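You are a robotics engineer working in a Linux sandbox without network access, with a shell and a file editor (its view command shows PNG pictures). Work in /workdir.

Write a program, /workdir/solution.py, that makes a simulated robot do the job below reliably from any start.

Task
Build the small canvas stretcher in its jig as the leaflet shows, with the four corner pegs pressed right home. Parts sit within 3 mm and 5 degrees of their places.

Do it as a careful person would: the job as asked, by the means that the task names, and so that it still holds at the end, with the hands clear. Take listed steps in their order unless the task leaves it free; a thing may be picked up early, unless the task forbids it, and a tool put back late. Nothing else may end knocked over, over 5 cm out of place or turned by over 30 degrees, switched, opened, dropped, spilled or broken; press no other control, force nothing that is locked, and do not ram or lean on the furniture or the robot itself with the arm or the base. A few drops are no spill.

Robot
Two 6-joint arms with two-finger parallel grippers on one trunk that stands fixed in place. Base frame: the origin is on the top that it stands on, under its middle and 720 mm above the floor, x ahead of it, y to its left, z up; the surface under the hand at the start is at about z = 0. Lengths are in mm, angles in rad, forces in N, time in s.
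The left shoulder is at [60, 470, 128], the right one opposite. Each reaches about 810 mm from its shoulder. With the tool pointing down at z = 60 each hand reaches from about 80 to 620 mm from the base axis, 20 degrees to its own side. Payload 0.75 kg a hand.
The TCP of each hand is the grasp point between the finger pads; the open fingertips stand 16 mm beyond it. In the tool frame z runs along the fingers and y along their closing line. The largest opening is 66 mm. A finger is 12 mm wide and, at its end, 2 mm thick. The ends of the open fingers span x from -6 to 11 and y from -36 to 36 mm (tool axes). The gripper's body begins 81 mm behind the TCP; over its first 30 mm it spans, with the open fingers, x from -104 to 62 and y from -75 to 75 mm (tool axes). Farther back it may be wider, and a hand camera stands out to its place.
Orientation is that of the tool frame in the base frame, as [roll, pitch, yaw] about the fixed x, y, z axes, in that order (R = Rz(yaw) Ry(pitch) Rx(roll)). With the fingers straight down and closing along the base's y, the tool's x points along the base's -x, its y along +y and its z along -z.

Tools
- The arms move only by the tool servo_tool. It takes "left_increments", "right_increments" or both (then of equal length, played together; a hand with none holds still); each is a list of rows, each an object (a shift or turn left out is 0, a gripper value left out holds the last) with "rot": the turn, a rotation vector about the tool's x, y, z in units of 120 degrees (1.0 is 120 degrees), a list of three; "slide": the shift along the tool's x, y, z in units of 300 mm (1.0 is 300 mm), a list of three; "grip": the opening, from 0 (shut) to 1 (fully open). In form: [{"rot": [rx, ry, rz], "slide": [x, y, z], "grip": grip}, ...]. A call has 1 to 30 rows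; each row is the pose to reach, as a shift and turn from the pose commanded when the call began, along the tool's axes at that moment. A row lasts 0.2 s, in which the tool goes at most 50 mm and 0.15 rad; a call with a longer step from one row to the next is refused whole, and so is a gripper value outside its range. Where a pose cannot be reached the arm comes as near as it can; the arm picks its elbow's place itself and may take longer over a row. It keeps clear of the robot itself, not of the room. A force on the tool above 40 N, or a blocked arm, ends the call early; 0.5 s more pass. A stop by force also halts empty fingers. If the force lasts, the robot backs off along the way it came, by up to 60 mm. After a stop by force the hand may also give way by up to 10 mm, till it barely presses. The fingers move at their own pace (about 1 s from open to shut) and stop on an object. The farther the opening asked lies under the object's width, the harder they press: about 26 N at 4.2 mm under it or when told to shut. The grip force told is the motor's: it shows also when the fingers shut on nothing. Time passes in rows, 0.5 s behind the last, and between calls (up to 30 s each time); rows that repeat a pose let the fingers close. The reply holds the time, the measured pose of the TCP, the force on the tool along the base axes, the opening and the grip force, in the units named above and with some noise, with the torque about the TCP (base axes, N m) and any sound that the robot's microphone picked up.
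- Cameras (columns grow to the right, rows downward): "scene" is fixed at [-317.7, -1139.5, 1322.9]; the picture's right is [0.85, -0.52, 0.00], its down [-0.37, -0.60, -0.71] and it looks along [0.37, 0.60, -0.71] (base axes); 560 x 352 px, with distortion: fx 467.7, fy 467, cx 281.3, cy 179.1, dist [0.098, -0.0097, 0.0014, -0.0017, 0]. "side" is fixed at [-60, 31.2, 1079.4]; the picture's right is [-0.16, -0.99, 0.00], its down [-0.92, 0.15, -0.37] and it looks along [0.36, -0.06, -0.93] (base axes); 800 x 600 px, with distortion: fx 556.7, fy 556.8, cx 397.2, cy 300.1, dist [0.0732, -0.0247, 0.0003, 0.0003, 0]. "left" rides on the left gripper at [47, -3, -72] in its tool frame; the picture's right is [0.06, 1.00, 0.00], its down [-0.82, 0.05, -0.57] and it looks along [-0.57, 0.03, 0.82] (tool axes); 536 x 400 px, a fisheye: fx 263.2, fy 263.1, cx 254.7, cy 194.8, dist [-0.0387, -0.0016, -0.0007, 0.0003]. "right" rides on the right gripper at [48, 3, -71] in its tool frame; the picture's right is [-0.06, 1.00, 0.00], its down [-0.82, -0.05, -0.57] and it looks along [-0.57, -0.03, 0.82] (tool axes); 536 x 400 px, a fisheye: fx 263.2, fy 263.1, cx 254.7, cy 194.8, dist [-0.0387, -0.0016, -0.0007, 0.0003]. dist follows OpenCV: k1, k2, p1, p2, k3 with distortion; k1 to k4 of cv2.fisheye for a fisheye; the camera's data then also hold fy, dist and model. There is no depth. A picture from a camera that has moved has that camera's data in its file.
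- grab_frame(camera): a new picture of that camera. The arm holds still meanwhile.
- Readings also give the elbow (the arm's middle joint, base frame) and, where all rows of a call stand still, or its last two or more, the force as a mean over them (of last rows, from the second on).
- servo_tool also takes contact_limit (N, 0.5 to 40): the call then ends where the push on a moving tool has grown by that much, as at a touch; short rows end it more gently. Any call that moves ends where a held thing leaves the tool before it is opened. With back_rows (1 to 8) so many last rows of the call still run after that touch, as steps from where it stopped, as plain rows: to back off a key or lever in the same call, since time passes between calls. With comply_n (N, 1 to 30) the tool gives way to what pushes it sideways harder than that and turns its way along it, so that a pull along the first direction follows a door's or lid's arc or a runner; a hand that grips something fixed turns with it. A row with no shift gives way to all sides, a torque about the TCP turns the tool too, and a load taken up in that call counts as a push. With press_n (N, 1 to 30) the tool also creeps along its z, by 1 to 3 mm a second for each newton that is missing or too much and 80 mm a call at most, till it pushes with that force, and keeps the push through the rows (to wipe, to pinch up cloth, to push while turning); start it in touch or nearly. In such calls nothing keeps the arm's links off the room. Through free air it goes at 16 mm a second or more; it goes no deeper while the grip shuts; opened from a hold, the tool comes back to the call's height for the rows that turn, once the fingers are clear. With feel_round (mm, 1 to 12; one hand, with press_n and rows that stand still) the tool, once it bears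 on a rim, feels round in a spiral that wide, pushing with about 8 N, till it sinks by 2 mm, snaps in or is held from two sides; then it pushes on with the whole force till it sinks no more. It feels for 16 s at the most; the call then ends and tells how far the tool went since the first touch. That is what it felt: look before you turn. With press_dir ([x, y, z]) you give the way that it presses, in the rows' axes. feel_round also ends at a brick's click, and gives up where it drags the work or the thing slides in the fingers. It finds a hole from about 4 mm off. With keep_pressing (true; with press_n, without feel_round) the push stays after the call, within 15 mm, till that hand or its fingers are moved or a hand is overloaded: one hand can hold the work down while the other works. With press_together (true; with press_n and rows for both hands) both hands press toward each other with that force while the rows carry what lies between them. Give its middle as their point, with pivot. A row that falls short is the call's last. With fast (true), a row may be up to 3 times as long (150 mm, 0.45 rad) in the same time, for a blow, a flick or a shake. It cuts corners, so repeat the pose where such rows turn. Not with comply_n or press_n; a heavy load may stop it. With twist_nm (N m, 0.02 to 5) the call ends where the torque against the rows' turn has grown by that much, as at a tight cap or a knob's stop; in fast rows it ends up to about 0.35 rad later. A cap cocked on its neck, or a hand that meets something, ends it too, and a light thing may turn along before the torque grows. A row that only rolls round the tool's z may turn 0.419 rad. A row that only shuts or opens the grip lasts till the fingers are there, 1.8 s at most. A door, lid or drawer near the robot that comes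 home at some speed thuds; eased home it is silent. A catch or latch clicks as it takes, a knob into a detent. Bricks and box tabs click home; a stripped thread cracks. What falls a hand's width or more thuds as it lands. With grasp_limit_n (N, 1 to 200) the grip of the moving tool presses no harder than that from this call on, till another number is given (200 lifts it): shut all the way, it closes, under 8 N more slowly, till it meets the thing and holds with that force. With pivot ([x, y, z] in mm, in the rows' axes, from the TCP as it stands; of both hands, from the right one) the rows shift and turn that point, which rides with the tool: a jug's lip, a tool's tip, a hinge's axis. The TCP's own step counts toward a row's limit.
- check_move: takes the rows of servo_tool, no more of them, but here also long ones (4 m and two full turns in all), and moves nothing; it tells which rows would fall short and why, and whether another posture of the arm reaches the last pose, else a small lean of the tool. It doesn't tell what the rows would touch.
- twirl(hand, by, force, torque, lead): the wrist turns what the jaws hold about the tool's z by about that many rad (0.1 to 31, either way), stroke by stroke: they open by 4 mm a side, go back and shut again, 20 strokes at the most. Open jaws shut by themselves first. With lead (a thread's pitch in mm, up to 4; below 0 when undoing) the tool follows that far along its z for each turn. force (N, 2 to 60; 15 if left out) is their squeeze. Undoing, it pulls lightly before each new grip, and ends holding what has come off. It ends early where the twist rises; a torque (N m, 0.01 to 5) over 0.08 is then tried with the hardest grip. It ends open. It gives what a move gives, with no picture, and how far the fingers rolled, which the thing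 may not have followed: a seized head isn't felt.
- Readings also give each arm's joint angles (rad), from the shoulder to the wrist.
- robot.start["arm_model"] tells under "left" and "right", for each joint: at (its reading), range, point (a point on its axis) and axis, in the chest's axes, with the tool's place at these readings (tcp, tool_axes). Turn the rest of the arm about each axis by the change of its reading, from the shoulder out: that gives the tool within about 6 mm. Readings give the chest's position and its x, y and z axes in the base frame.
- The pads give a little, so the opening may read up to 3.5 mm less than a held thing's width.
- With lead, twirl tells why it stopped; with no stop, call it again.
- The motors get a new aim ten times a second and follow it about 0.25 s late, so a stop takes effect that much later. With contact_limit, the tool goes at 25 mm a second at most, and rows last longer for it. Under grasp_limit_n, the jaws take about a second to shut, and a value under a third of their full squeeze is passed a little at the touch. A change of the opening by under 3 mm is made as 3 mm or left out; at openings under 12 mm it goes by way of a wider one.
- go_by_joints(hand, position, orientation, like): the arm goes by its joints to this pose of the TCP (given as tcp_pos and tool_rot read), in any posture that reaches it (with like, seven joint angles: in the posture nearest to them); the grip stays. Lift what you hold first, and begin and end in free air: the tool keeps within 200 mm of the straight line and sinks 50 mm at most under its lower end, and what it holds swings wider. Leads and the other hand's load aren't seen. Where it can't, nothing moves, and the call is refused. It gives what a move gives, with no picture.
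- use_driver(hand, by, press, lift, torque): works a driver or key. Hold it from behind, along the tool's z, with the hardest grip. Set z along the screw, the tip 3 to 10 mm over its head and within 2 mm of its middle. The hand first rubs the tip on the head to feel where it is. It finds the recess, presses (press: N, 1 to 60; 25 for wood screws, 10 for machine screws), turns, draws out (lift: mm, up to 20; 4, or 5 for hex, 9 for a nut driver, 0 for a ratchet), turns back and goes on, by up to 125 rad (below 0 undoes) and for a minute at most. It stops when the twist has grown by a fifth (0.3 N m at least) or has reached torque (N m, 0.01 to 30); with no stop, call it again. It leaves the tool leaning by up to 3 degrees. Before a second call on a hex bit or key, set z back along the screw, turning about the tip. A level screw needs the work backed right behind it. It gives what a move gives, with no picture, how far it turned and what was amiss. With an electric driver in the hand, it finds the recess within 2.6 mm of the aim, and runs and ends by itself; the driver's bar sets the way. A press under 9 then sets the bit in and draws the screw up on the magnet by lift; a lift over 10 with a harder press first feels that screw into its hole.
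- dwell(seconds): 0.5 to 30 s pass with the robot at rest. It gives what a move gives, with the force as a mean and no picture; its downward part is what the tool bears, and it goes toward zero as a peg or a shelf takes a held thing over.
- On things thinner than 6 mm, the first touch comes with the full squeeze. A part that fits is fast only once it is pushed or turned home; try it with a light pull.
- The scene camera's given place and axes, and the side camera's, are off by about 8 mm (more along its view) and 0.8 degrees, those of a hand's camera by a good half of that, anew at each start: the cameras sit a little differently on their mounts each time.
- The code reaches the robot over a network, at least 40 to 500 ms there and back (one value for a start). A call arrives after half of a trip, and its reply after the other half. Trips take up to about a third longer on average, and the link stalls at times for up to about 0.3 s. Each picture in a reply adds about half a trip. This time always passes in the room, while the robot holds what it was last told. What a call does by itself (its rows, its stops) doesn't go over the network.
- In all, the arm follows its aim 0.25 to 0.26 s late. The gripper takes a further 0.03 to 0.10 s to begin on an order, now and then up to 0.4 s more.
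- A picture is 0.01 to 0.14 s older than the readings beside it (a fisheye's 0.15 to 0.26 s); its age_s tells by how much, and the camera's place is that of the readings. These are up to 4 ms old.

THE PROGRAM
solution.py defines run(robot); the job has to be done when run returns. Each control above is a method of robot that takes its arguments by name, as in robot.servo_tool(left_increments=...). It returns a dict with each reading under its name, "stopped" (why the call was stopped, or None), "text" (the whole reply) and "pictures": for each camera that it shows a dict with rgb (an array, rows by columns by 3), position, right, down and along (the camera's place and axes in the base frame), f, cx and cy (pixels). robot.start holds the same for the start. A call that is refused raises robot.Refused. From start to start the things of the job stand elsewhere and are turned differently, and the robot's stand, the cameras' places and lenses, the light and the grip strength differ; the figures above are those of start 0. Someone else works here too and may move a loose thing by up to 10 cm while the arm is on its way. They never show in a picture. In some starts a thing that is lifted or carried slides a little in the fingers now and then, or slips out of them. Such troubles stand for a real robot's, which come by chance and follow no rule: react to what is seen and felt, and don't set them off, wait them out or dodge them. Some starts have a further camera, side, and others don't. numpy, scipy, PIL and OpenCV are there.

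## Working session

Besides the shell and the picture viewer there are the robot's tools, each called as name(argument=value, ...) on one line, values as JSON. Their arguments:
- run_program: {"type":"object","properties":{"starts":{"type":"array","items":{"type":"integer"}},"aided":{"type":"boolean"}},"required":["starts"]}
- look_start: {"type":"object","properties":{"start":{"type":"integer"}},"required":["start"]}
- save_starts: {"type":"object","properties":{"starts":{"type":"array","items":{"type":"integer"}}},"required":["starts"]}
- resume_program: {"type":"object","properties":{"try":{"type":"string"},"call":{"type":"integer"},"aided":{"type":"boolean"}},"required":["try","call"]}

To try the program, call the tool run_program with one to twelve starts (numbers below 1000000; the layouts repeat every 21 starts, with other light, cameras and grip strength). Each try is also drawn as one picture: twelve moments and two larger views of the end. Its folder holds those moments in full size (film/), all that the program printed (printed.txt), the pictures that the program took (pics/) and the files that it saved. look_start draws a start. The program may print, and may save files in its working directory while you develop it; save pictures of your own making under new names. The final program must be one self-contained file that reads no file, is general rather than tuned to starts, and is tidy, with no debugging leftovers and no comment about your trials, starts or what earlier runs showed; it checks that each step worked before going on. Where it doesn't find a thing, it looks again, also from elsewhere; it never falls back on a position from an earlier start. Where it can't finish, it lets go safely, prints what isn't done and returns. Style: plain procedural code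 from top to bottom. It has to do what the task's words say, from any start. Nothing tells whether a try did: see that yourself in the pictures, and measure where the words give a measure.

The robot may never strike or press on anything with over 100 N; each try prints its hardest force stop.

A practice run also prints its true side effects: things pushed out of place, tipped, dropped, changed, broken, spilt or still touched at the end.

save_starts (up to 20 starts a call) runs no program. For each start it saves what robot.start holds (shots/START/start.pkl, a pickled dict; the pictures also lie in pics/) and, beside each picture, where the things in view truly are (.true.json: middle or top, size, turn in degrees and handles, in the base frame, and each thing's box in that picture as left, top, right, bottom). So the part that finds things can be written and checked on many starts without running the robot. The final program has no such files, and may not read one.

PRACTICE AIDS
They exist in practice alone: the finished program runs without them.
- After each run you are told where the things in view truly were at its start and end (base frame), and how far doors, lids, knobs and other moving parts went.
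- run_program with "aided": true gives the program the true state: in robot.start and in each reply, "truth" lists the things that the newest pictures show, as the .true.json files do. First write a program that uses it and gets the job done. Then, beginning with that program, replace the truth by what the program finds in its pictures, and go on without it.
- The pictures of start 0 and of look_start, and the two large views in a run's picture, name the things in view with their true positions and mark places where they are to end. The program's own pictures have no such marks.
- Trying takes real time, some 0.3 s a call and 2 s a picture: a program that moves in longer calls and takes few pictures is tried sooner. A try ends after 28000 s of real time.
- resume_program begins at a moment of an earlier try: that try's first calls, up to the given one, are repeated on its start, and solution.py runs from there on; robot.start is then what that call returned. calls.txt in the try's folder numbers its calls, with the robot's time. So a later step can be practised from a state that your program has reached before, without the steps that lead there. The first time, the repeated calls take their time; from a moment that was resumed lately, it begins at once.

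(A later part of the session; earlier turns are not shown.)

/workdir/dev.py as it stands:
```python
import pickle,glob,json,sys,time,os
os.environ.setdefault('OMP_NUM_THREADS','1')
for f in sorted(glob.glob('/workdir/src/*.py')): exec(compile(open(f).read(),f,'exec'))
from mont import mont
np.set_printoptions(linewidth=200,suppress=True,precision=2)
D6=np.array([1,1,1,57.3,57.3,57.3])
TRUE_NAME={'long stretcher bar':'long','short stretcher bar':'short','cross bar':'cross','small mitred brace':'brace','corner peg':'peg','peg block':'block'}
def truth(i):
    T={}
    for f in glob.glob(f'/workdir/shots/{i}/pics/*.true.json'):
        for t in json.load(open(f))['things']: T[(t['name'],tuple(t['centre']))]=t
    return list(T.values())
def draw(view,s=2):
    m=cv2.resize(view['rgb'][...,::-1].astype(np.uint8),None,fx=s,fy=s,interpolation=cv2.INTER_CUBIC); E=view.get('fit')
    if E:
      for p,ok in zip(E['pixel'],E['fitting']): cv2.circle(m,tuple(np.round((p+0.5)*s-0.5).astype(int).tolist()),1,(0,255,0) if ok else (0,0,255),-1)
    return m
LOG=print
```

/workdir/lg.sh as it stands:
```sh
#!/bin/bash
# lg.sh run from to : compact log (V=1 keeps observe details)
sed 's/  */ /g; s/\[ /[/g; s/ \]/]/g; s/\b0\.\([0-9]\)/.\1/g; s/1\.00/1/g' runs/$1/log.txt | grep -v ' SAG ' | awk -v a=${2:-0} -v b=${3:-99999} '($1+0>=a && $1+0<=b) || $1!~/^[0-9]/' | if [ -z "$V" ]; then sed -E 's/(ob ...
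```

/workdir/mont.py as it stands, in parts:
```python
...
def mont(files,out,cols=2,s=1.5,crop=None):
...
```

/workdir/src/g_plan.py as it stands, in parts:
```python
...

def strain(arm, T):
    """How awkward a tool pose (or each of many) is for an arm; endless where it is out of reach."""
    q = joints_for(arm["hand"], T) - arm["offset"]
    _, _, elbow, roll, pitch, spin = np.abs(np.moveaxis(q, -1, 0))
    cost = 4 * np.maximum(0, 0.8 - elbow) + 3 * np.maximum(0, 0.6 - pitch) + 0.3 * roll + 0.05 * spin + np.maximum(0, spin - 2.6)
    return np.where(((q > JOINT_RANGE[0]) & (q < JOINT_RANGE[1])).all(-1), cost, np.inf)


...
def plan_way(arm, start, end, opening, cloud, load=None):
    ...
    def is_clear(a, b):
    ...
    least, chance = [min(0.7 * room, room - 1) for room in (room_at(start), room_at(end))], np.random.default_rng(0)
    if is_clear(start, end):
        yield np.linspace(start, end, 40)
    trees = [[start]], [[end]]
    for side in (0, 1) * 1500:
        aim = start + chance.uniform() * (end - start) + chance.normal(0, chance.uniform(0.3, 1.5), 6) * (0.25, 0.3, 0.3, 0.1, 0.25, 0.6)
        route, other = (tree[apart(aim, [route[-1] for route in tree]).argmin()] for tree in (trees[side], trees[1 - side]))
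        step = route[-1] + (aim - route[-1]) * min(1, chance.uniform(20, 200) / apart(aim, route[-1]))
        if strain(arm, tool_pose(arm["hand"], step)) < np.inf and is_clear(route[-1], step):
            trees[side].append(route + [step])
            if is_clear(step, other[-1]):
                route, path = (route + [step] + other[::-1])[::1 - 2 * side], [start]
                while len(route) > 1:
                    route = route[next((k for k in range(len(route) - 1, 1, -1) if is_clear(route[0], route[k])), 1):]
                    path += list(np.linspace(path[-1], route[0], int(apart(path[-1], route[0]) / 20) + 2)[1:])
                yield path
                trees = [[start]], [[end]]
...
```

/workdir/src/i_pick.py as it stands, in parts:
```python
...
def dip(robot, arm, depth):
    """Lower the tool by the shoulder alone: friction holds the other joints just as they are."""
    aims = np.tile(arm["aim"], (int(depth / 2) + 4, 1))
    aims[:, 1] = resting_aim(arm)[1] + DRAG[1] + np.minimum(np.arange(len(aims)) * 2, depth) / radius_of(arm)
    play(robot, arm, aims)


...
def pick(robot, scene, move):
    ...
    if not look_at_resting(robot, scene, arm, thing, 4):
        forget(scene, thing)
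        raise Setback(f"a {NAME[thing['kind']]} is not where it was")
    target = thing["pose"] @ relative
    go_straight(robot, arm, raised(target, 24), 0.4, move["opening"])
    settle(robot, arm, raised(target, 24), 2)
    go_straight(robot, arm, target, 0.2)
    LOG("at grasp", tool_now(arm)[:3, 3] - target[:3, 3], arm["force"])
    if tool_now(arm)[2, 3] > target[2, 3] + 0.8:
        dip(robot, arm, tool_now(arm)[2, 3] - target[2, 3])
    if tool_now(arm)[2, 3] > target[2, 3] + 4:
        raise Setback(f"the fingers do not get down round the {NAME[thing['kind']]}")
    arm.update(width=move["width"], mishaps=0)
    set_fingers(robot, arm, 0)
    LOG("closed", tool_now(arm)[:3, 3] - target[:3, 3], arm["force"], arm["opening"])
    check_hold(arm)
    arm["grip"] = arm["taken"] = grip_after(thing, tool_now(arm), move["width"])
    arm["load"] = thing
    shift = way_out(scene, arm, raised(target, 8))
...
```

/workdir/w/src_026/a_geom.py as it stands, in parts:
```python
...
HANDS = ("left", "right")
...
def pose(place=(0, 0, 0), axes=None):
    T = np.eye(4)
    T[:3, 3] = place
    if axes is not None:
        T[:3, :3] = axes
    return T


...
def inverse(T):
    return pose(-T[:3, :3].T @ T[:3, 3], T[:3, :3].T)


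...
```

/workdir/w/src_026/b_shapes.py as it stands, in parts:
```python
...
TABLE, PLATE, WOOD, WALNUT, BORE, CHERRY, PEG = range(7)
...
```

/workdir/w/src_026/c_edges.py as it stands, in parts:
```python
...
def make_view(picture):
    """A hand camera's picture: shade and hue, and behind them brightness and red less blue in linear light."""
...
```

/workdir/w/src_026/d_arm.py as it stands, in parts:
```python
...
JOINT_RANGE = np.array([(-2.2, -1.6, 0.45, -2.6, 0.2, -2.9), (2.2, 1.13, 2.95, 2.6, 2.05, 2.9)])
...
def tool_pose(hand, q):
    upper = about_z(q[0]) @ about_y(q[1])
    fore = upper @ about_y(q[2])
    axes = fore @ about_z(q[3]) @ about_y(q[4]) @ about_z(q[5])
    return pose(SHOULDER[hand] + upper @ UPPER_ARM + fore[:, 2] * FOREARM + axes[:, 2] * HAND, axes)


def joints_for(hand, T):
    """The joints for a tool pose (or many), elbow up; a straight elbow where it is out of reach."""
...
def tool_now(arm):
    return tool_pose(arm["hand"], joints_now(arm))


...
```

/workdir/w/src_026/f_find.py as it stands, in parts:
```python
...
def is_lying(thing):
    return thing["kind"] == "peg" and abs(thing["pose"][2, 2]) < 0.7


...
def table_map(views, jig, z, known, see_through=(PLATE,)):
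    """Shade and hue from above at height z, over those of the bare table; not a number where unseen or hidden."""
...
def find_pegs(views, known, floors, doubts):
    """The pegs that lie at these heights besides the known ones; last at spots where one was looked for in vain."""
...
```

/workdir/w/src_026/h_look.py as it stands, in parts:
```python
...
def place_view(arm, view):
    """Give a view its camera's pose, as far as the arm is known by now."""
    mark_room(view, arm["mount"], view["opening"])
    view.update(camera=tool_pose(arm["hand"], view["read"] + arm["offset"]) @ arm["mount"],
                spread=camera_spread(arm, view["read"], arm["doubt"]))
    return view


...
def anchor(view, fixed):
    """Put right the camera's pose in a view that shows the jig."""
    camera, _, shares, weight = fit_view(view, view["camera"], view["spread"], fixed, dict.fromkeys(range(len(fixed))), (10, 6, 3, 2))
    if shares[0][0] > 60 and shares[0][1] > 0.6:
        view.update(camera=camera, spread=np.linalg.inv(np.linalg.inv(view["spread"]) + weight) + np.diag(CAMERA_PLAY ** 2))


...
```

```bash
cd /workdir; python3 - <<'E'
s=open('src/g_plan.py').read()
s=s.replace("if strain(arm, tool_pose(arm[\"hand\"], step)) < np.inf and is_clear(route[-1], step):","if in_range(arm, step) and is_clear(route[-1], step):")
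s=s.replace('''def strain(arm, T):
    """How awkward a tool pose (or each of many) is for an arm; endless where it is out of reach."""
    q = joints_for(arm["hand"], T) - arm["offset"]
    _, _, elbow, roll, pitch, spin = np.abs(np.moveaxis(q, -1, 0))
''','''def in_range(arm, q):
    return ((q - arm["offset"] > JOINT_RANGE[0]) & (q - arm["offset"] < JOINT_RANGE[1])).all(-1)


def strain(arm, T):
    """How awkward a tool pose (or each of many) is for an arm; endless where it is out of reach."""
    q = joints_for(arm["hand"], T)
    _, _, elbow, roll, pitch, spin = np.abs(np.moveaxis(q - arm["offset"], -1, 0))
''')
s=s.replace("np.where(((q > JOINT_RANGE[0]) & (q < JOINT_RANGE[1])).all(-1), cost, np.inf)","np.where(in_range(arm, q), cost, np.inf)")
open('src/g_plan.py','w').write(s)
s=open('src/i_pick.py').read()
s=s.replace('''    if tool_now(arm)[2, 3] > target[2, 3] + 0.8:
        dip(robot, arm, tool_now(arm)[2, 3] - target[2, 3])
''','''    depth = tool_now(arm)[2, 3] - target[2, 3] + 3.5 * is_lying(thing)  # round a lying peg the fingertips rest on the table
    if depth > 0.8:
        dip(robot, arm, depth)
''')
open('src/i_pick.py','w').write(s)
E
./lg.sh 026_start28 545 680 | grep -v -E "line up|wiggle" | head -70; grep -h " press " runs/025*/log.txt runs/026*/log.txt | sed 's/  */ /g' | awk '{$1="";$2="";print}' | head -70
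```

```text
547 984 at grasp [.09 -.76 -.62] [-1. .1 -.7]
548 986 closed [0. -.56 -.62] [-.9 -1. .3] 8.90
550 991 lifted [-1.2 1. -.1] 8.50
551 991 observe peg pe:18/1/1 thing [-.92 -.23 .3 .1 -.07 .12] #76
554 994 observe peg pe:19/1/1 thing [.06 -.38 -.08 .04 .06 .18] #77
557 999 observe peg pe:15/1/1 thing [.08 -.63 -.04 -.05 -.02 .16] #78
559 1002 observe peg pe:8/1/1 thing [.01 -.53 -.25 -.02 -0. .05] #79
561 1005 observe peg pe:6/.83/.83 thing [-.02 -.44 -.04 0. 0. .07] #80
562 1008 poke [-.62 .75 7.8 .28 .61 .03] [-.7 1.1 2.1]
563 1014 in? [0. 0. -5.92 0. 0. 0.]
569 1022 observe peg pe:18/.56/.50 thing [.51 .06 .13 .44 -3.16 0.] #81
569 1022 seated? [.51 .06 -5.78 .44 -3.16 0.]
572 1030 touch [-.22 .15 6.94] [-2.9 3.2 8.9]
573 1034 press 26 [.29 -3.38 5.33] [.6 -2.4 35.7]
578 1042 observe peg pe:20/.60/.53 thing [.21 -.29 .35 -.83 -1.75 0.] #82
578 1042 seated? [.21 -.29 -4.97 -.83 -1.75 0.]
582 1053 touch [-.82 1.01 6.1] [-3.3 4.1 8.6]
583 1056 STOPPED servo_tool stopped in row 14 (left hand): the force on the tool passed its limit at 42 N (the readings are from after the stop); the commanded pose is now the measured one
583 1056 SETBACK stopped in row 14 (left hand): the force on the tool passed its limit at 42 N (the readings are from after the stop); the commanded pose is now the measured one
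620 1098 stock [] -> []
624 1102 MOVE peg left [222.55 134.73 34.97] [222.7 134.41 30.] True 0 1 .04
628 1110 observe peg pe:13/.46/.53 thing [.51 -.27 .38 -1.35 -2.58 0.] #83
628 1110 seated? [.71 -.56 -4.57 -2.17 -4.33 0.]
631 1118 touch [.45 -.59 6.15] [-1.5 1.6 9.1]
632 1122 press 26 [1. -1.52 5.24] [-.2 .8 33.2]
637 1129 observe peg pe:24/.58/.44 thing [.28 .2 .13 1.54 -1.99 0.] #84
637 1129 seated? [.28 .2 -5.11 1.54 -1.99 0.]
640 1138 touch [-.35 .54 5.34] [-.8 2.5 7.]
641 1141 STOPPED servo_tool stopped in row 14 (left hand): the force on the tool passed its limit at 45 N (the readings are from after the stop); the commanded pose is now the measured one
641 1141 SETBACK stopped in row 14 (left hand): the force on the tool passed its limit at 45 N (the readings are from after the stop); the commanded pose is now the measured one
678 1183 stock [] -> []
  press 26 [ 1.72 0.38 -0.04] [ 4.6 -2.7 32.3]
  press 26 [-0.35 0.12 -0.12] [ 2.5 3.2 32.5]
  press 26 [ 1.07 1.76 -0.04] [ 2.2 3.7 26.8]
  press 26 [ 0.23 -0.44 -0.74] [ 1.2 -2.8 28. ]
  press 26 [ 0.21 0.42 -0.42] [ 1.2 -0.8 32.4]
  press 26 [ 0.41 0.5 -0.28] [ 0.6 1.6 31.5]
  press 26 [-0.34 -0.23 -0.08] [ 3. -1.5 32.4]
  press 26 [-0.06 0.98 -0.56] [ 0.4 1.6 31.4]
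  press 26 [-0.23 -0.44 0.41] [-0.6 -1.2 30.1]
  press 26 [ 1.02 -0.27 -0.51] [-0.1 -0.4 29.5]
  press 26 [ 1.86 -1.14 -0.64] [ 1.9 -3.6 28. ]
  press 26 [0.52 0.94 0.05] [ 0.3 0.9 31.9]
  press 26 [-0.22 -0.5 -0.7 ] [-0.5 2.3 31.3]
  press 26 [-0.53 1.5 -0.48] [ 3.6 3. 32.3]
  press 26 [-0.85 -0.16 0.32] [ 2.1 -1.6 34.1]
  press 26 [-0.26 -1.14 -0.18] [ 1.2 -2.5 31.2]
  press 26 [ 0.75 0.11 -0.91] [ 0.2 -2.1 32. ]
  press 26 [-0.52 0.76 -0.71] [ 1.5 2.8 29.6]
  press 26 [ 1.85 -0.7 -0.95] [ 5. -4.6 30.6]
  press 26 [-0.39 0.92 -0.32] [ 0.8 -1.2 34.7]
  press 26 [ 0.82 1.35 -1.66] [ 3.6 3.3 29.3]
  press 26 [ 0.16 2.16 -0.83] [ 0.6 -0.1 31.8]
  press 26 [-0.45 0.35 -1.07] [ 0.8 2.5 29.2]
  press 26 [ 1.24 1.65 -0.41] [ 5. 3.3 30.5]
  press 26 [0.34 0.07 0.09] [-0.2 -0.2 34.7]
  press 26 [ 0.93 -1.03 -0.1 ] [ 4. -4.3 31.6]
  press 26 [ 1.44 0.56 -0.43] [ 1.1 -0.4 30.1]
  press 26 [ 0.02 -0.63 -0.58] [-0.4 0.5 29.3]
  press 26 [ 0.93 0.6 -0.75] [ 3.8 -2.4 32.4]
  press 26 [-1.01 -0.69 -0.44] [ 0.9 -2.6 29.5]
  press 26 [ 1.3 -0.73 -0.74] [ 0.6 -0.2 32.1]
  press 26 [ 0.72 -1.49 -0.66] [ 2.9 -2.7 32.6]
  press 26 [ 0.29 -3.38 5.33] [ 0.6 -2.4 35.7]
  press 26 [ 1. -1.52 5.24] [-0.2 0.8 33.2]
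  press 26 [-1.83 0.34 -0.13] [-0.4 -0.9 34.9]
  press 26 [-0.7 0.13 -0.09] [ 1.4 2. 32.6]
  press 26 [ 0.59 -0.54 -0.64] [-0.2 0.5 30.5]
  press 26 [ 1.22 -0.44 -0.05] [ 3.6 -2.9 29.9]
  press 26 [ 0.68 -0.23 -0.19] [ 0.8 -1.4 31.1]
  press 26 [-0.08 -0.75 -0.19] [ 0.5 0.7 32. ]
  press 26 [ 0.74 -0.81 -0.37] [ 1.6 -2.5 29.1]
  press 26 [ 1.52 -0.82 -0.51] [ 2.5 2.6 31.5]
  press 26 [-0.25 0.21 -0.41] [ 0.2 0. 29.8]
  press 26 [-0.63 0.46 -0.38] [ 0.4 3. 29.2]
  press 26 [ 0.44 -0.9 -0.47] [ 1.6 -1.3 32. ]
  press 26 [0.49 0.57 0.35] [ 1.2 -1.5 31.7]
  press 26 [ 0.01 -0.14 0.55] [ 2.7 3.1 31.6]
  press 26 [-0.52 -0.31 -0.61] [ 1.5 1.8 32. ]
  press 26 [-0.92 -0.09 -1.2 ] [ 1.7 -2.7 30.2]
  press 26 [-0.52 -0.87 -1.07] [ 2. -3.8 28.2]
  press 26 [-0.86 -0.01 -0.37] [ 0.4 2.6 29.6]
  press 26 [ 1.36 -0.66 0.18] [ 2.9 2.1 32.3]
  press 26 [ 1.03 0.65 -0.28] [ 1.6 1.8 28.7]
  press 26 [-0.22 0.34 -0.57] [-2.5 2.8 28.7]
  press 26 [-0.63 -0.99 -0.55] [ 1.3 -2.9 31.1]
  press 26 [-0.76 -0.01 -1.31] [-0.7 1. 29.1]
  press 26 [ 0.05 -0.96 -1.33] [ 0.6 -1. 29.2]
  press 26 [ 0.85 0.1 -1.45] [ 1.7 1.7 32.2]
  press 26 [ 1.01 -0.48 -1.13] [ 2.2 2.5 28.7]
  press 26 [ 0.74 0.61 -0.88] [ 4.2 -3.1 30.3]
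  press 26 [-0.95 0.09 -0.77] [-0.1 -1.1 29.2]
  press 26 [-0.07 0.55 -0.3 ] [ 1.5 1.9 32.4]
  press 26 [ 0.55 0.25 -0.25] [ 0.4 2.7 31.1]
```

```bash
cd /workdir; ./lg.sh 026_start28 336 425 | cut -c1-170; ls runs/026_start28/ | head -50 | tr '\n' ' '; ls runs/026_start28/pics | sed -n 1,400p | grep -E "^(3[6-9]|4[01])" | tr '\n' ' '; cat t8.py | head -40
```

```text
339 638 MOVE peg right [589.83 -269.58 5.] [228.53 -.56 48.] False 32 60 6.37
343 645 observe peg pe:60/1/1 thing [-0. .92 .84 4.92 0. 0.] #62
347 656 at grasp [-.76 .24 1.12] [-1. -1.1 .5]
349 658 closed [.22 .41 2.05] [-1.9 -1.4 2.4] 8.90
351 663 lifted [3. .9 .3] 8.90
352 663 observe peg pe:20/.60/.67 thing [-.25 -.19 .49 -.02 .12 -0.] #63
352 663 SETBACK no clear way for the right arm
357 678 MOVE peg right [590.15 -265.92 111.17] [268.53 -.31 48.] False 32 60 2.10
361 696 observe peg pe:20/.60/.64 thing [.67 .3 -.01 -.09 -.06 .24] #64
364 702 observe peg pe:20/.60/.64 thing [.98 -.11 -.59 -.21 -.31 .25] #65
367 707 observe peg pe:18/.56/.60 thing [.94 -.28 -.88 -.16 -.34 .31] #66
367 707 LOAD SEARCH .66 .66 [-.1 -.08 .2 -.02 .01 -0.]
367 707 observe peg pe:19/.53/.57 thing [1.06 -.23 -1.07 -.15 -.35 .31] #67
368 712 set down [-.5 .27 1.83 -.51 .31 -.1] [-.7 -2.7 2.5]
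374 720 observe peg pe:35/.23/.21 thing [-5.81 -1.58 .01 -0. 0. -0.] #68
374 720 SETBACK the corner peg did not stay where it was put
419 780 peg .75 [266. 0. 48.] .31
419 780 peg .96 [600. 226. 5.] .62
419 780 stock [('peg', ([268., -0., 48.]))] -> [('peg', ([600., 226., 5.]))]
423 795 MOVE peg left [600.02 226.42 5.] [260. 240.05 18.] False 32 60 5.62
425 800 STOPPED servo_tool stopped in row 22 (left hand): the force on the tool passed its limit at 43 N (the readings are from after the stop); the commanded pose is now
425 800 SETBACK stopped in row 22 (left hand): the force on the tool passed its limit at 43 N (the readings are from after the stop); the commanded pose is now the measur
calls.txt film film.png log.txt pics printed.txt s1001.pkl s1038.pkl s1044.pkl s108.pkl s1080.pkl s1086.pkl s1124.pkl s1130.pkl s1167.pkl s1173.pkl s1210.pkl s1216.pkl s1252.pkl s1258.pkl s1296.pkl s1302.pkl s1339.pkl s1345.pkl s1382.pkl s1388.pkl s141.pkl s1424.pkl s1430.pkl s1468.pkl s1474.pkl s1511.pkl s1517.pkl s1554.pkl s1560.pkl s1596.pkl s1602.pkl s1640.pkl s1646.pkl s174.pkl s215.pkl s233.pkl s237.pkl s260.pkl s294.pkl s335.pkl s352.pkl s356.pkl s374.pkl s419.pkl from dev import *
import dev
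from PIL import Image
def load_view(f,arm,opening):
    J=json.load(open(f[:-4]+'.json')); J['rgb']=np.array(Image.open(f).convert('RGB'))
    view=make_view(J)
    cam=pose(J['position'],np.array([J['right'],J['down'],J['along']]).T); tool=cam@inverse(arm['drawn_mount']); read=joints_for(arm['hand'],tool)
    view.update(read=read,opening=opening); return place_view(arm,view)
dev.LOG=lambda *a,view=None: print(*a)
if __name__=='__main__':
  fs=sorted(glob.glob('runs/017_start4/pics/*.png')); print(len(fs))
  calls,scene=pickle.load(open(glob.glob('runs/017_start4/p2*.pkl')[0],'rb')); arm=scene['arms'][1]
  ims=[]; peg=arm['load']
  for n in (1,2,3,4):
    view=load_view(fs[n],arm,8.7); arm['grip']=arm['taken']
    observe(scene,arm,view,arm['load'],grip_spread(arm,arm['grip']),(8,5,3,2))
    ims.append(draw(view,6)[600:1260,1290:1750])
  arm['load']=None; place=min(open_places(scene,'peg'),key=lambda T:np.linalg.norm(T[:2,3]-(440,-130)))
  for n,z in ((8,4),(9,4),(9,0)):
    view=load_view(fs[n],arm,66); peg['pose']=raised(place,z); look=observe(scene,arm,view,peg,np.diag([0.6, 0.6, 4, 0.02, 0.02, 0.02])**2,(8,5,3,2)); is_seated(peg,place)
    ims.append(draw(view,6)[500:1160,1290:1750])
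  p2=[t for t in scene['things'] if t['kind']=='peg' and abs(t['pose'][2,3]-24)<1][0]
  view=load_view(fs[10],arm,66); observe(scene,arm,view,p2,resting_spread(p2,4,.04),(14,10,6,3,2)); ims.append(draw(view,6)[500:1160,1290:1750])
  cv2.imwrite('w/m.png',np.vstack([np.hstack(ims[:4]),np.hstack(ims[4:])]))
```

```bash
cd /workdir; ls runs/026_start28/pics | head -5; ls runs/026_start28/pics | wc -l; grep -n "grab_frame" runs/026_start28/calls.txt | sed -n 1,200p | awk -F: '{print NR": "$2}' | cut -c1-60 | awk '$2>=370 && $2<=420'; cat mont.py
```

```text
000_left.json
000_left.png
000_right.json
000_right.png
000_scene.json
752
82: 374 720.6 s grab_frame
83: 382 732.6 s grab_frame
84: 385 739.4 s grab_frame
85: 390 747.8 s grab_frame
86: 393 751.1 s grab_frame
87: 396 754.7 s grab_frame
88: 399 757.8 s grab_frame
89: 402 760.6 s grab_frame
90: 407 767.1 s grab_frame
91: 410 770.5 s grab_frame
92: 413 774.0 s grab_frame
93: 416 777.2 s grab_frame
94: 419 780.1 s grab_frame
import sys,cv2,numpy as np,os
def mont(files,out,cols=2,s=1.5,crop=None):
    ims=[]
    for f in files:
        m=cv2.imread(f) if isinstance(f,str) else f
        if crop: m=m[crop[1]:crop[3],crop[0]:crop[2]]
        m=cv2.resize(m,None,fx=s,fy=s,interpolation=cv2.INTER_CUBIC)
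        if isinstance(f,str): cv2.putText(m,os.path.basename(f)[:-4],(5,18),0,0.6,(0,255,255),1)
        ims.append(m)
    h=max(m.shape[0] for m in ims); w=max(m.shape[1] for m in ims)
    ims=[cv2.copyMakeBorder(m,0,h-m.shape[0],0,w-m.shape[1],0) for m in ims]
    while len(ims)%cols: ims.append(np.zeros_like(ims[0]))
    cv2.imwrite(out,np.vstack([np.hstack(ims[i:i+cols]) for i in range(0,len(ims),cols)]))
if __name__=='__main__':
    mont(sys.argv[4:],sys.argv[1],int(sys.argv[2]),float(sys.argv[3]))
```

```bash
cd /workdir; ls runs/026_start28/pics | grep png | sed -n 84,100p | tr '\n' ' '; python3 mont.py w/m.png 3 1.2 $(ls runs/026_start28/pics/*.png | sed -n 86,91p)
```

```text
1221_right.png 1224_right.png 1227_right.png 1230_right.png 123_left.png 1245_left.png 1248_left.png 1251_left.png 1254_left.png 1257_left.png 1262_right.png 1265_right.png 1268_right.png 1271_right.png 1274_right.png 1287_left.png 1290_left.png 
```

View /workdir/w/m.png

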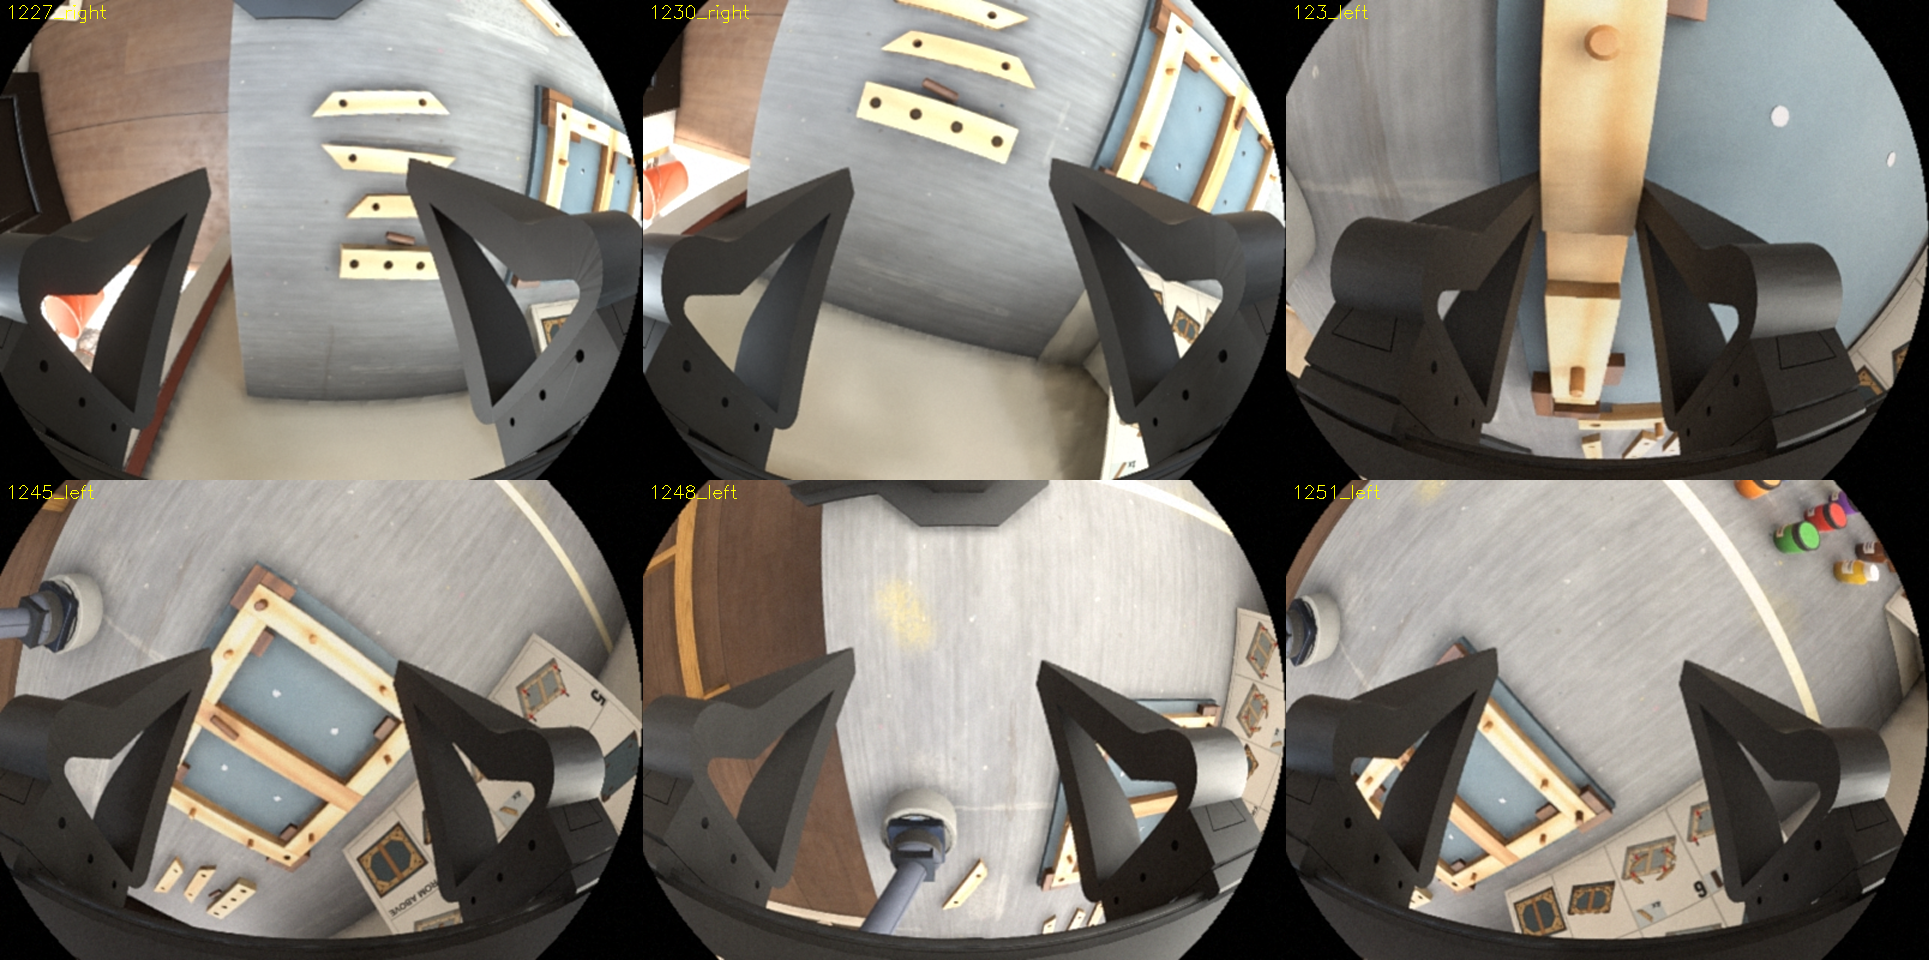

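```bash
cd /workdir; cat > q2.py <<'E'
from dev import *
import dev
from PIL import Image
dev.LOG=lambda *a,view=None: print(*a)
def load_view(f,arm,opening):
    J=json.load(open(f[:-4]+'.json')); J['rgb']=np.array(Image.open(f).convert('RGB'))
    view=make_view(J)
    cam=pose(J['position'],np.array([J['right'],J['down'],J['along']]).T); tool=cam@inverse(arm['drawn_mount']); read=joints_for(arm['hand'],tool)
    view.update(read=read,opening=opening); return place_view(arm,view)
def load_views(run,sc,a,b,anch=True):
    V=[]
    for f in sorted(glob.glob(f'runs/{run}/pics/*.png'),key=lambda f:int(os.path.basename(f).split('_')[0])):
        n,h=os.path.basename(f)[:-4].split('_')
        if a<=int(n)<=b and h in HANDS:
            v=load_view(f,sc['arms'][HANDS.index(h)],66); v['n']=int(n)
            if anch: anchor(v,[t for t in sc['things'] if t.get('seated')])
            V.append(v)
    return V
if __name__=='__main__':
    _,sc=pickle.load(open('runs/026_start28/s374.pkl','rb'))
    V=load_views('026_start28',sc,378,419); print([v['n'] for v in V])
    known=sc['things']
    M=table_map(V,known[0]['pose'],36,known,(PLATE,WOOD,CHERRY))
    M=np.nan_to_num(M,nan=-1)[100:320,250:470]
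    print(M[70:100:2,100:120,0].round(1)); print(M[70:100:2,100:120,1].round(1))
    ims=[np.dstack([np.uint8(np.clip(M[...,k]*80+100,0,255))]*3) for k in (0,1)]
    mont([cv2.resize(m,None,fx=2,fy=2) for m in ims]+[draw(v,1) for v in V[:2]],'w/m.png',2,1.5)
    print(find_pegs(V,known,[0,12,30],[]))
E
python3 q2.py
```

```text
[378, 387, 396, 406, 409, 412]
[[-1.2 -1.1 -1.1 -1.  -1.1 -1.  -1.  -0.8 -0.8 -0.9 -0.5 -0.4 -0.1  0.2  0.9  1.   1.   0.8 -0.1 -0.3]
 [-1.2 -1.1 -1.1 -1.  -1.  -1.  -0.9 -0.9 -0.9 -0.6 -0.4 -0.   0.2  0.9  1.   1.   1.   0.9 -0.1 -0.1]
 [-0.9 -0.8 -0.8 -1.  -1.  -0.9 -0.9 -1.  -0.6 -0.4 -0.1  0.2  0.9  0.9  1.   1.   1.   0.9  0.1 -0.2]
 [-0.8 -0.7 -0.7 -0.9 -1.  -0.9 -1.  -0.7 -0.4 -0.2  0.2  0.8  0.9  1.   1.   1.1  1.1  1.   0.  -0.1]
 [-0.7 -0.7 -0.7 -0.9 -0.9 -0.9 -0.7 -0.5 -0.2  0.2  0.8  0.9  1.   1.   1.1  1.1  1.1  1.   0.1 -0.3]
 [-0.7 -0.7 -0.7 -0.9 -1.  -0.8 -0.4 -0.2  0.2  0.8  0.8  0.9  1.   1.   1.1  1.1  1.1  1.   0.  -0.9]
 [-0.7 -0.6 -0.7 -1.  -0.7 -0.4 -0.2  0.3  0.8  0.8  0.9  0.9  1.   1.1  1.1  1.1  1.1  0.2 -1.1 -1.4]
 [-0.7 -0.6 -0.9 -0.8 -0.3 -0.1  0.4  0.9  0.9  0.9  0.9  1.   1.1  1.1  1.1  0.8 -0.4 -1.1 -1.5 -1.5]
 [-0.7 -0.8 -0.9 -0.3 -0.1  0.4  1.   1.   1.   0.9  1.   1.   1.1  1.   0.1 -0.7 -1.  -1.1 -1.2 -1.2]
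 [-0.9 -0.9 -0.6 -0.2  0.4  1.   1.   0.6  0.4  0.4  0.4  0.9  0.6 -0.4 -0.7 -0.9 -1.  -1.  -1.2 -1.6]
 [-0.9 -0.5 -0.6  0.2  0.9  0.6  0.4  0.4  0.4  0.4  0.4 -0.1 -0.6 -0.8 -0.9 -0.7 -0.7 -1.1 -1.7 -1.8]
 [-0.5 -0.5 -0.2  0.  -0.2 -0.3 -0.4 -0.4 -0.2  0.2 -0.6 -0.6 -0.6 -0.6 -0.6 -0.9 -1.5 -1.5 -1.4 -1.4]
 [-0.2 -0.2 -0.1  0.1  0.1 -0.2 -0.5 -0.5 -0.6 -0.6 -0.6 -0.6 -0.5 -0.4 -0.9 -1.4 -1.4 -1.4 -1.4 -1.4]
 [-0.4 -0.3 -0.3 -0.   0.   0.1 -0.2 -0.5 -0.4 -0.2 -0.1 -0.1 -0.5 -1.4 -1.4 -1.4 -1.2 -1.  -1.  -0.9]
 [ 0.  -0.2 -0.5 -0.1 -0.  -0.   0.   0.1  0.1  0.1 -0.2 -1.  -1.1 -1.1 -1.2 -1.1 -1.1 -1.  -1.1 -1.1]]
[[ 0.2  0.2  0.1  0.2  0.2  0.2  0.2  0.1  0.1  0.1  0.2  0.2  0.5  0.7  0.8  0.8  0.7  0.9  0.9 -0.2]
 [ 0.2  0.2  0.2  0.1  0.2  0.2  0.1  0.1  0.2  0.2  0.3  0.5  0.7  0.8  0.8  0.7  0.7  0.8  0.9 -0.2]
 [ 0.2  0.1  0.1  0.2  0.2  0.2  0.1  0.2  0.2  0.3  0.5  0.7  0.8  0.8  0.7  0.6  0.6  0.7  0.9 -0.2]
 [ 0.1  0.1  0.1  0.2  0.2  0.2  0.2  0.3  0.3  0.5  0.7  0.8  0.8  0.7  0.6  0.6  0.5  0.6  0.8 -0.2]
 [ 0.1  0.1  0.2  0.2  0.2  0.2  0.3  0.3  0.5  0.7  0.8  0.8  0.7  0.6  0.5  0.5  0.4  0.6  0.8 -0.2]
 [ 0.1  0.1  0.2  0.2  0.3  0.3  0.3  0.5  0.7  0.9  0.9  0.8  0.7  0.6  0.5  0.4  0.4  0.5  0.8  0.3]
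 [ 0.1  0.1  0.2  0.3  0.3  0.4  0.5  0.6  0.8  0.9  0.8  0.8  0.6  0.5  0.4  0.3  0.3  0.5  0.6  0.3]
 [ 0.1  0.2  0.3  0.4  0.3  0.5  0.5  0.7  0.8  0.8  0.8  0.7  0.6  0.4  0.4  0.4  0.5  0.6  0.3  0.1]
 [ 0.2  0.2  0.3  0.4  0.5  0.4  0.5  0.6  0.7  0.7  0.7  0.6  0.4  0.4  0.4  0.5  0.4  0.4  0.3  0.1]
 [ 0.2  0.2  0.2  0.4  0.3  0.4  0.5  0.8  0.9  0.9  0.9  0.6  0.5  0.5  0.4  0.4  0.3  0.4  0.3  0.3]
 [ 0.2  0.1  0.1  0.2  0.4  0.6  0.8  0.9  0.9  0.8  0.6  0.5  0.4  0.4  0.3  0.3  0.3  0.4  0.4  0.4]
 [ 0.  -0.1 -0.   0.4  0.9  1.1  1.1  1.2  1.1  0.7  0.5  0.4  0.3  0.3  0.3  0.3  0.5  0.4  0.3  0.3]
 [-0.1  0.   0.3  0.6  0.7  0.8  1.   1.   0.6  0.4  0.4  0.3  0.3  0.3  0.4  0.4  0.3  0.3  0.3  0.2]
 [ 0.1  0.2  0.4  0.6  0.7  0.7  0.8  0.6  0.4  0.4  0.3  0.3  0.3  0.4  0.4  0.3  0.3  0.3  0.2  0.2]
 [ 0.   0.1  0.3  0.6  0.6  0.6  0.5  0.4  0.4  0.4  0.4  0.5  0.4  0.4  0.4  0.3  0.3  0.2  0.2  0.2]]
peg 0.89 [ 590. -265.    5.] 0.12
peg 0.79 [ 244. -308.    5.] 0.52
peg 0.69 [484. -48.   5.] 0
peg 0.68 [ 429. -252.    5.] 0.41
peg 0.68 [ 406. -325.    5.] 0.71
[{'kind': 'peg', 'pose': array([[  -0.  ,   -0.95,    0.33,  405.84],
       [  -0.  ,    0.33,    0.95, -325.35],
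       [  -1.  ,    0.  ,   -0.  ,    5.02],
       [   0.  ,    0.  ,    0.  ,    1.  ]])}]
```

View /workdir/w/m.png

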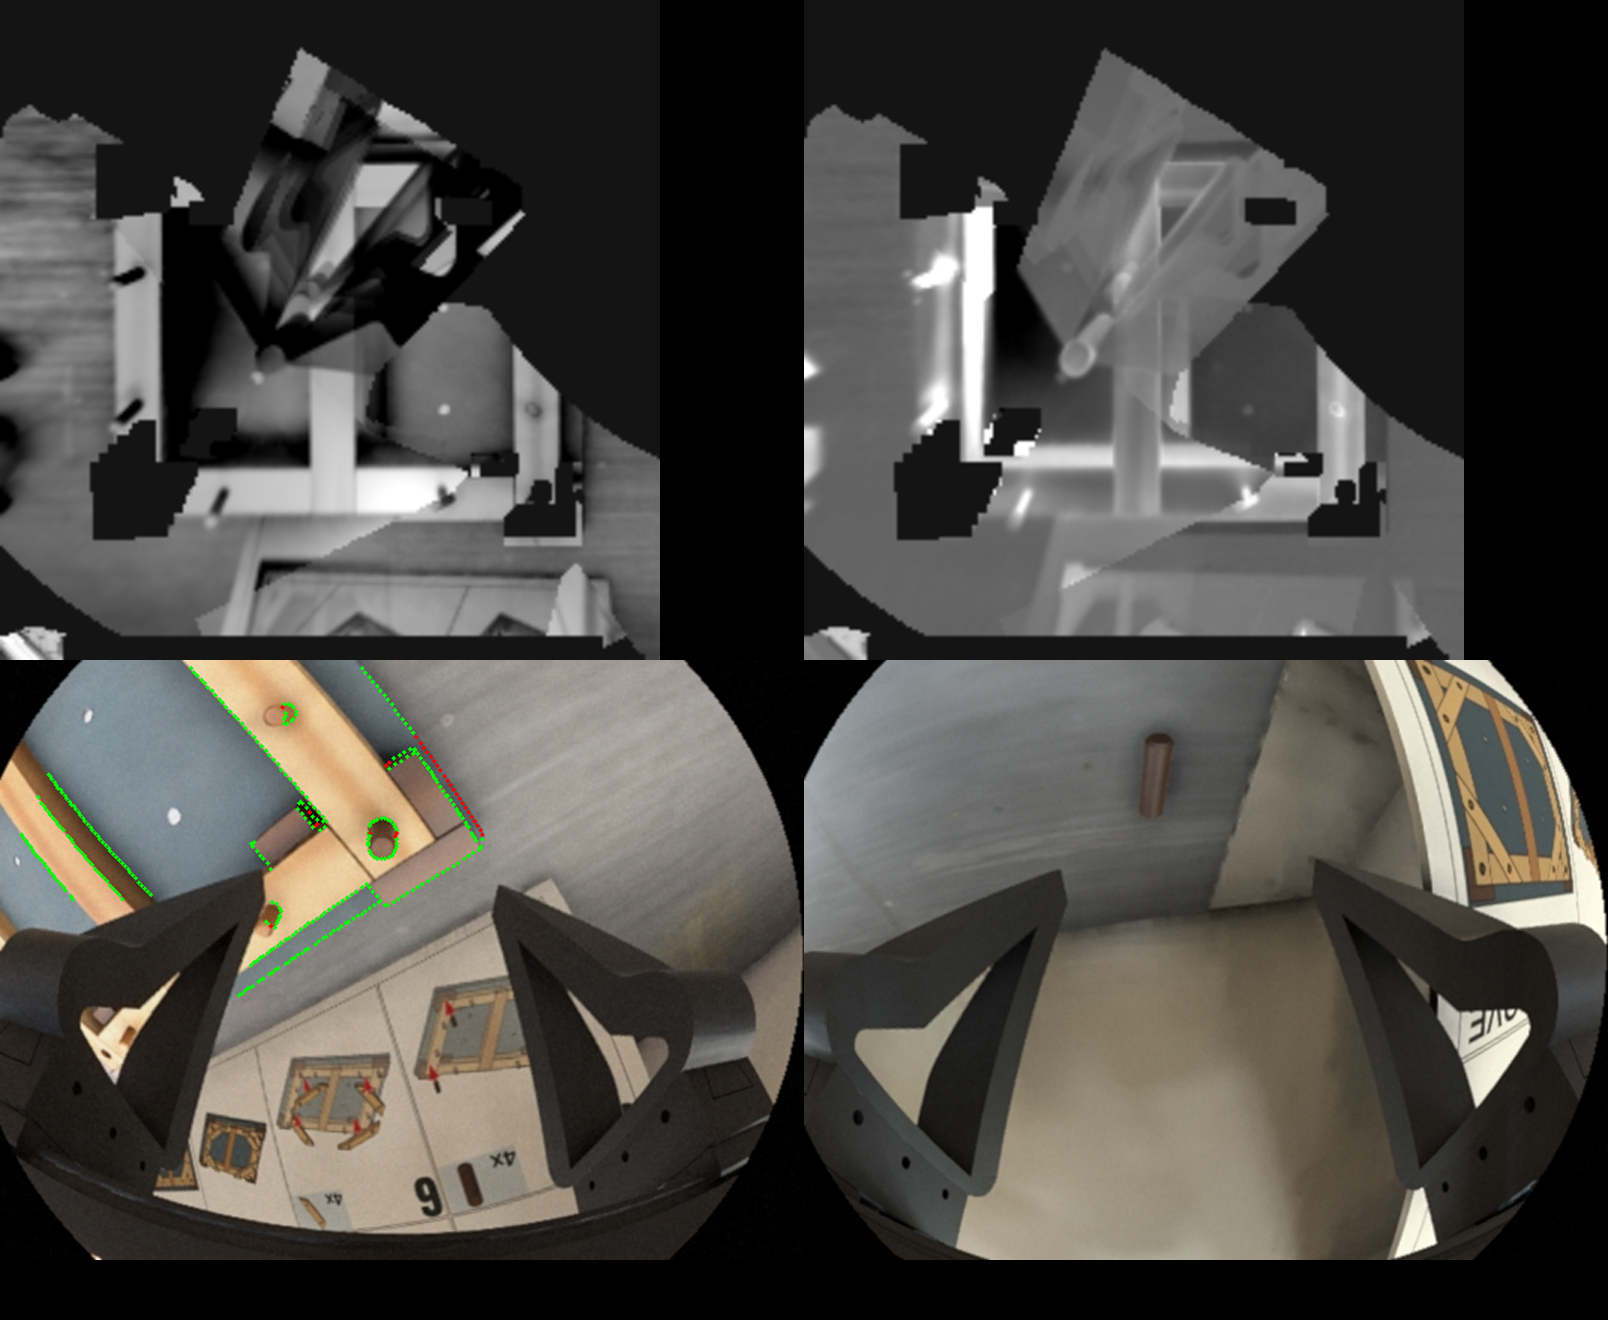

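```bash
cd /workdir; python3 - <<'E'
s=open('q2.py').read()
s=s.replace('''    for f in sorted(glob.glob(f'runs/{run}/pics/*.png'),key=lambda f:int(os.path.basename(f).split('_')[0])):
        n,h=os.path.basename(f)[:-4].split('_')
''','''    calls=[int(l.split()[0]) for l in open(f'runs/{run}/calls.txt') if 'grab_frame' in l]
    fs=[f for f in sorted(glob.glob(f'runs/{run}/pics/*.png'),key=lambda f:int(os.path.basename(f).split('_')[0])) if '/000_' not in f]
    assert len(calls)==len(fs),(len(calls),len(fs))
    for n,f in zip(calls,fs):
        h=os.path.basename(f)[:-4].split('_')[1]
''')
s=s.replace("    print(M[70:100:2,100:120,0].round(1)); print(M[70:100:2,100:120,1].round(1))\n","")
open('q2.py','w').write(s)
E
python3 q2.py
```

```text
[382, 385, 390, 393, 396, 399, 402, 407, 410, 413, 416, 419]
peg 0.96 [600. 226.   5.] 0.58
[{'kind': 'peg', 'pose': array([[ -0.  ,  -0.4 ,  -0.92, 599.92],
       [  0.  ,  -0.92,   0.4 , 226.4 ],
       [ -1.  ,  -0.  ,   0.  ,   5.  ],
       [  0.  ,   0.  ,   0.  ,   1.  ]])}]
```

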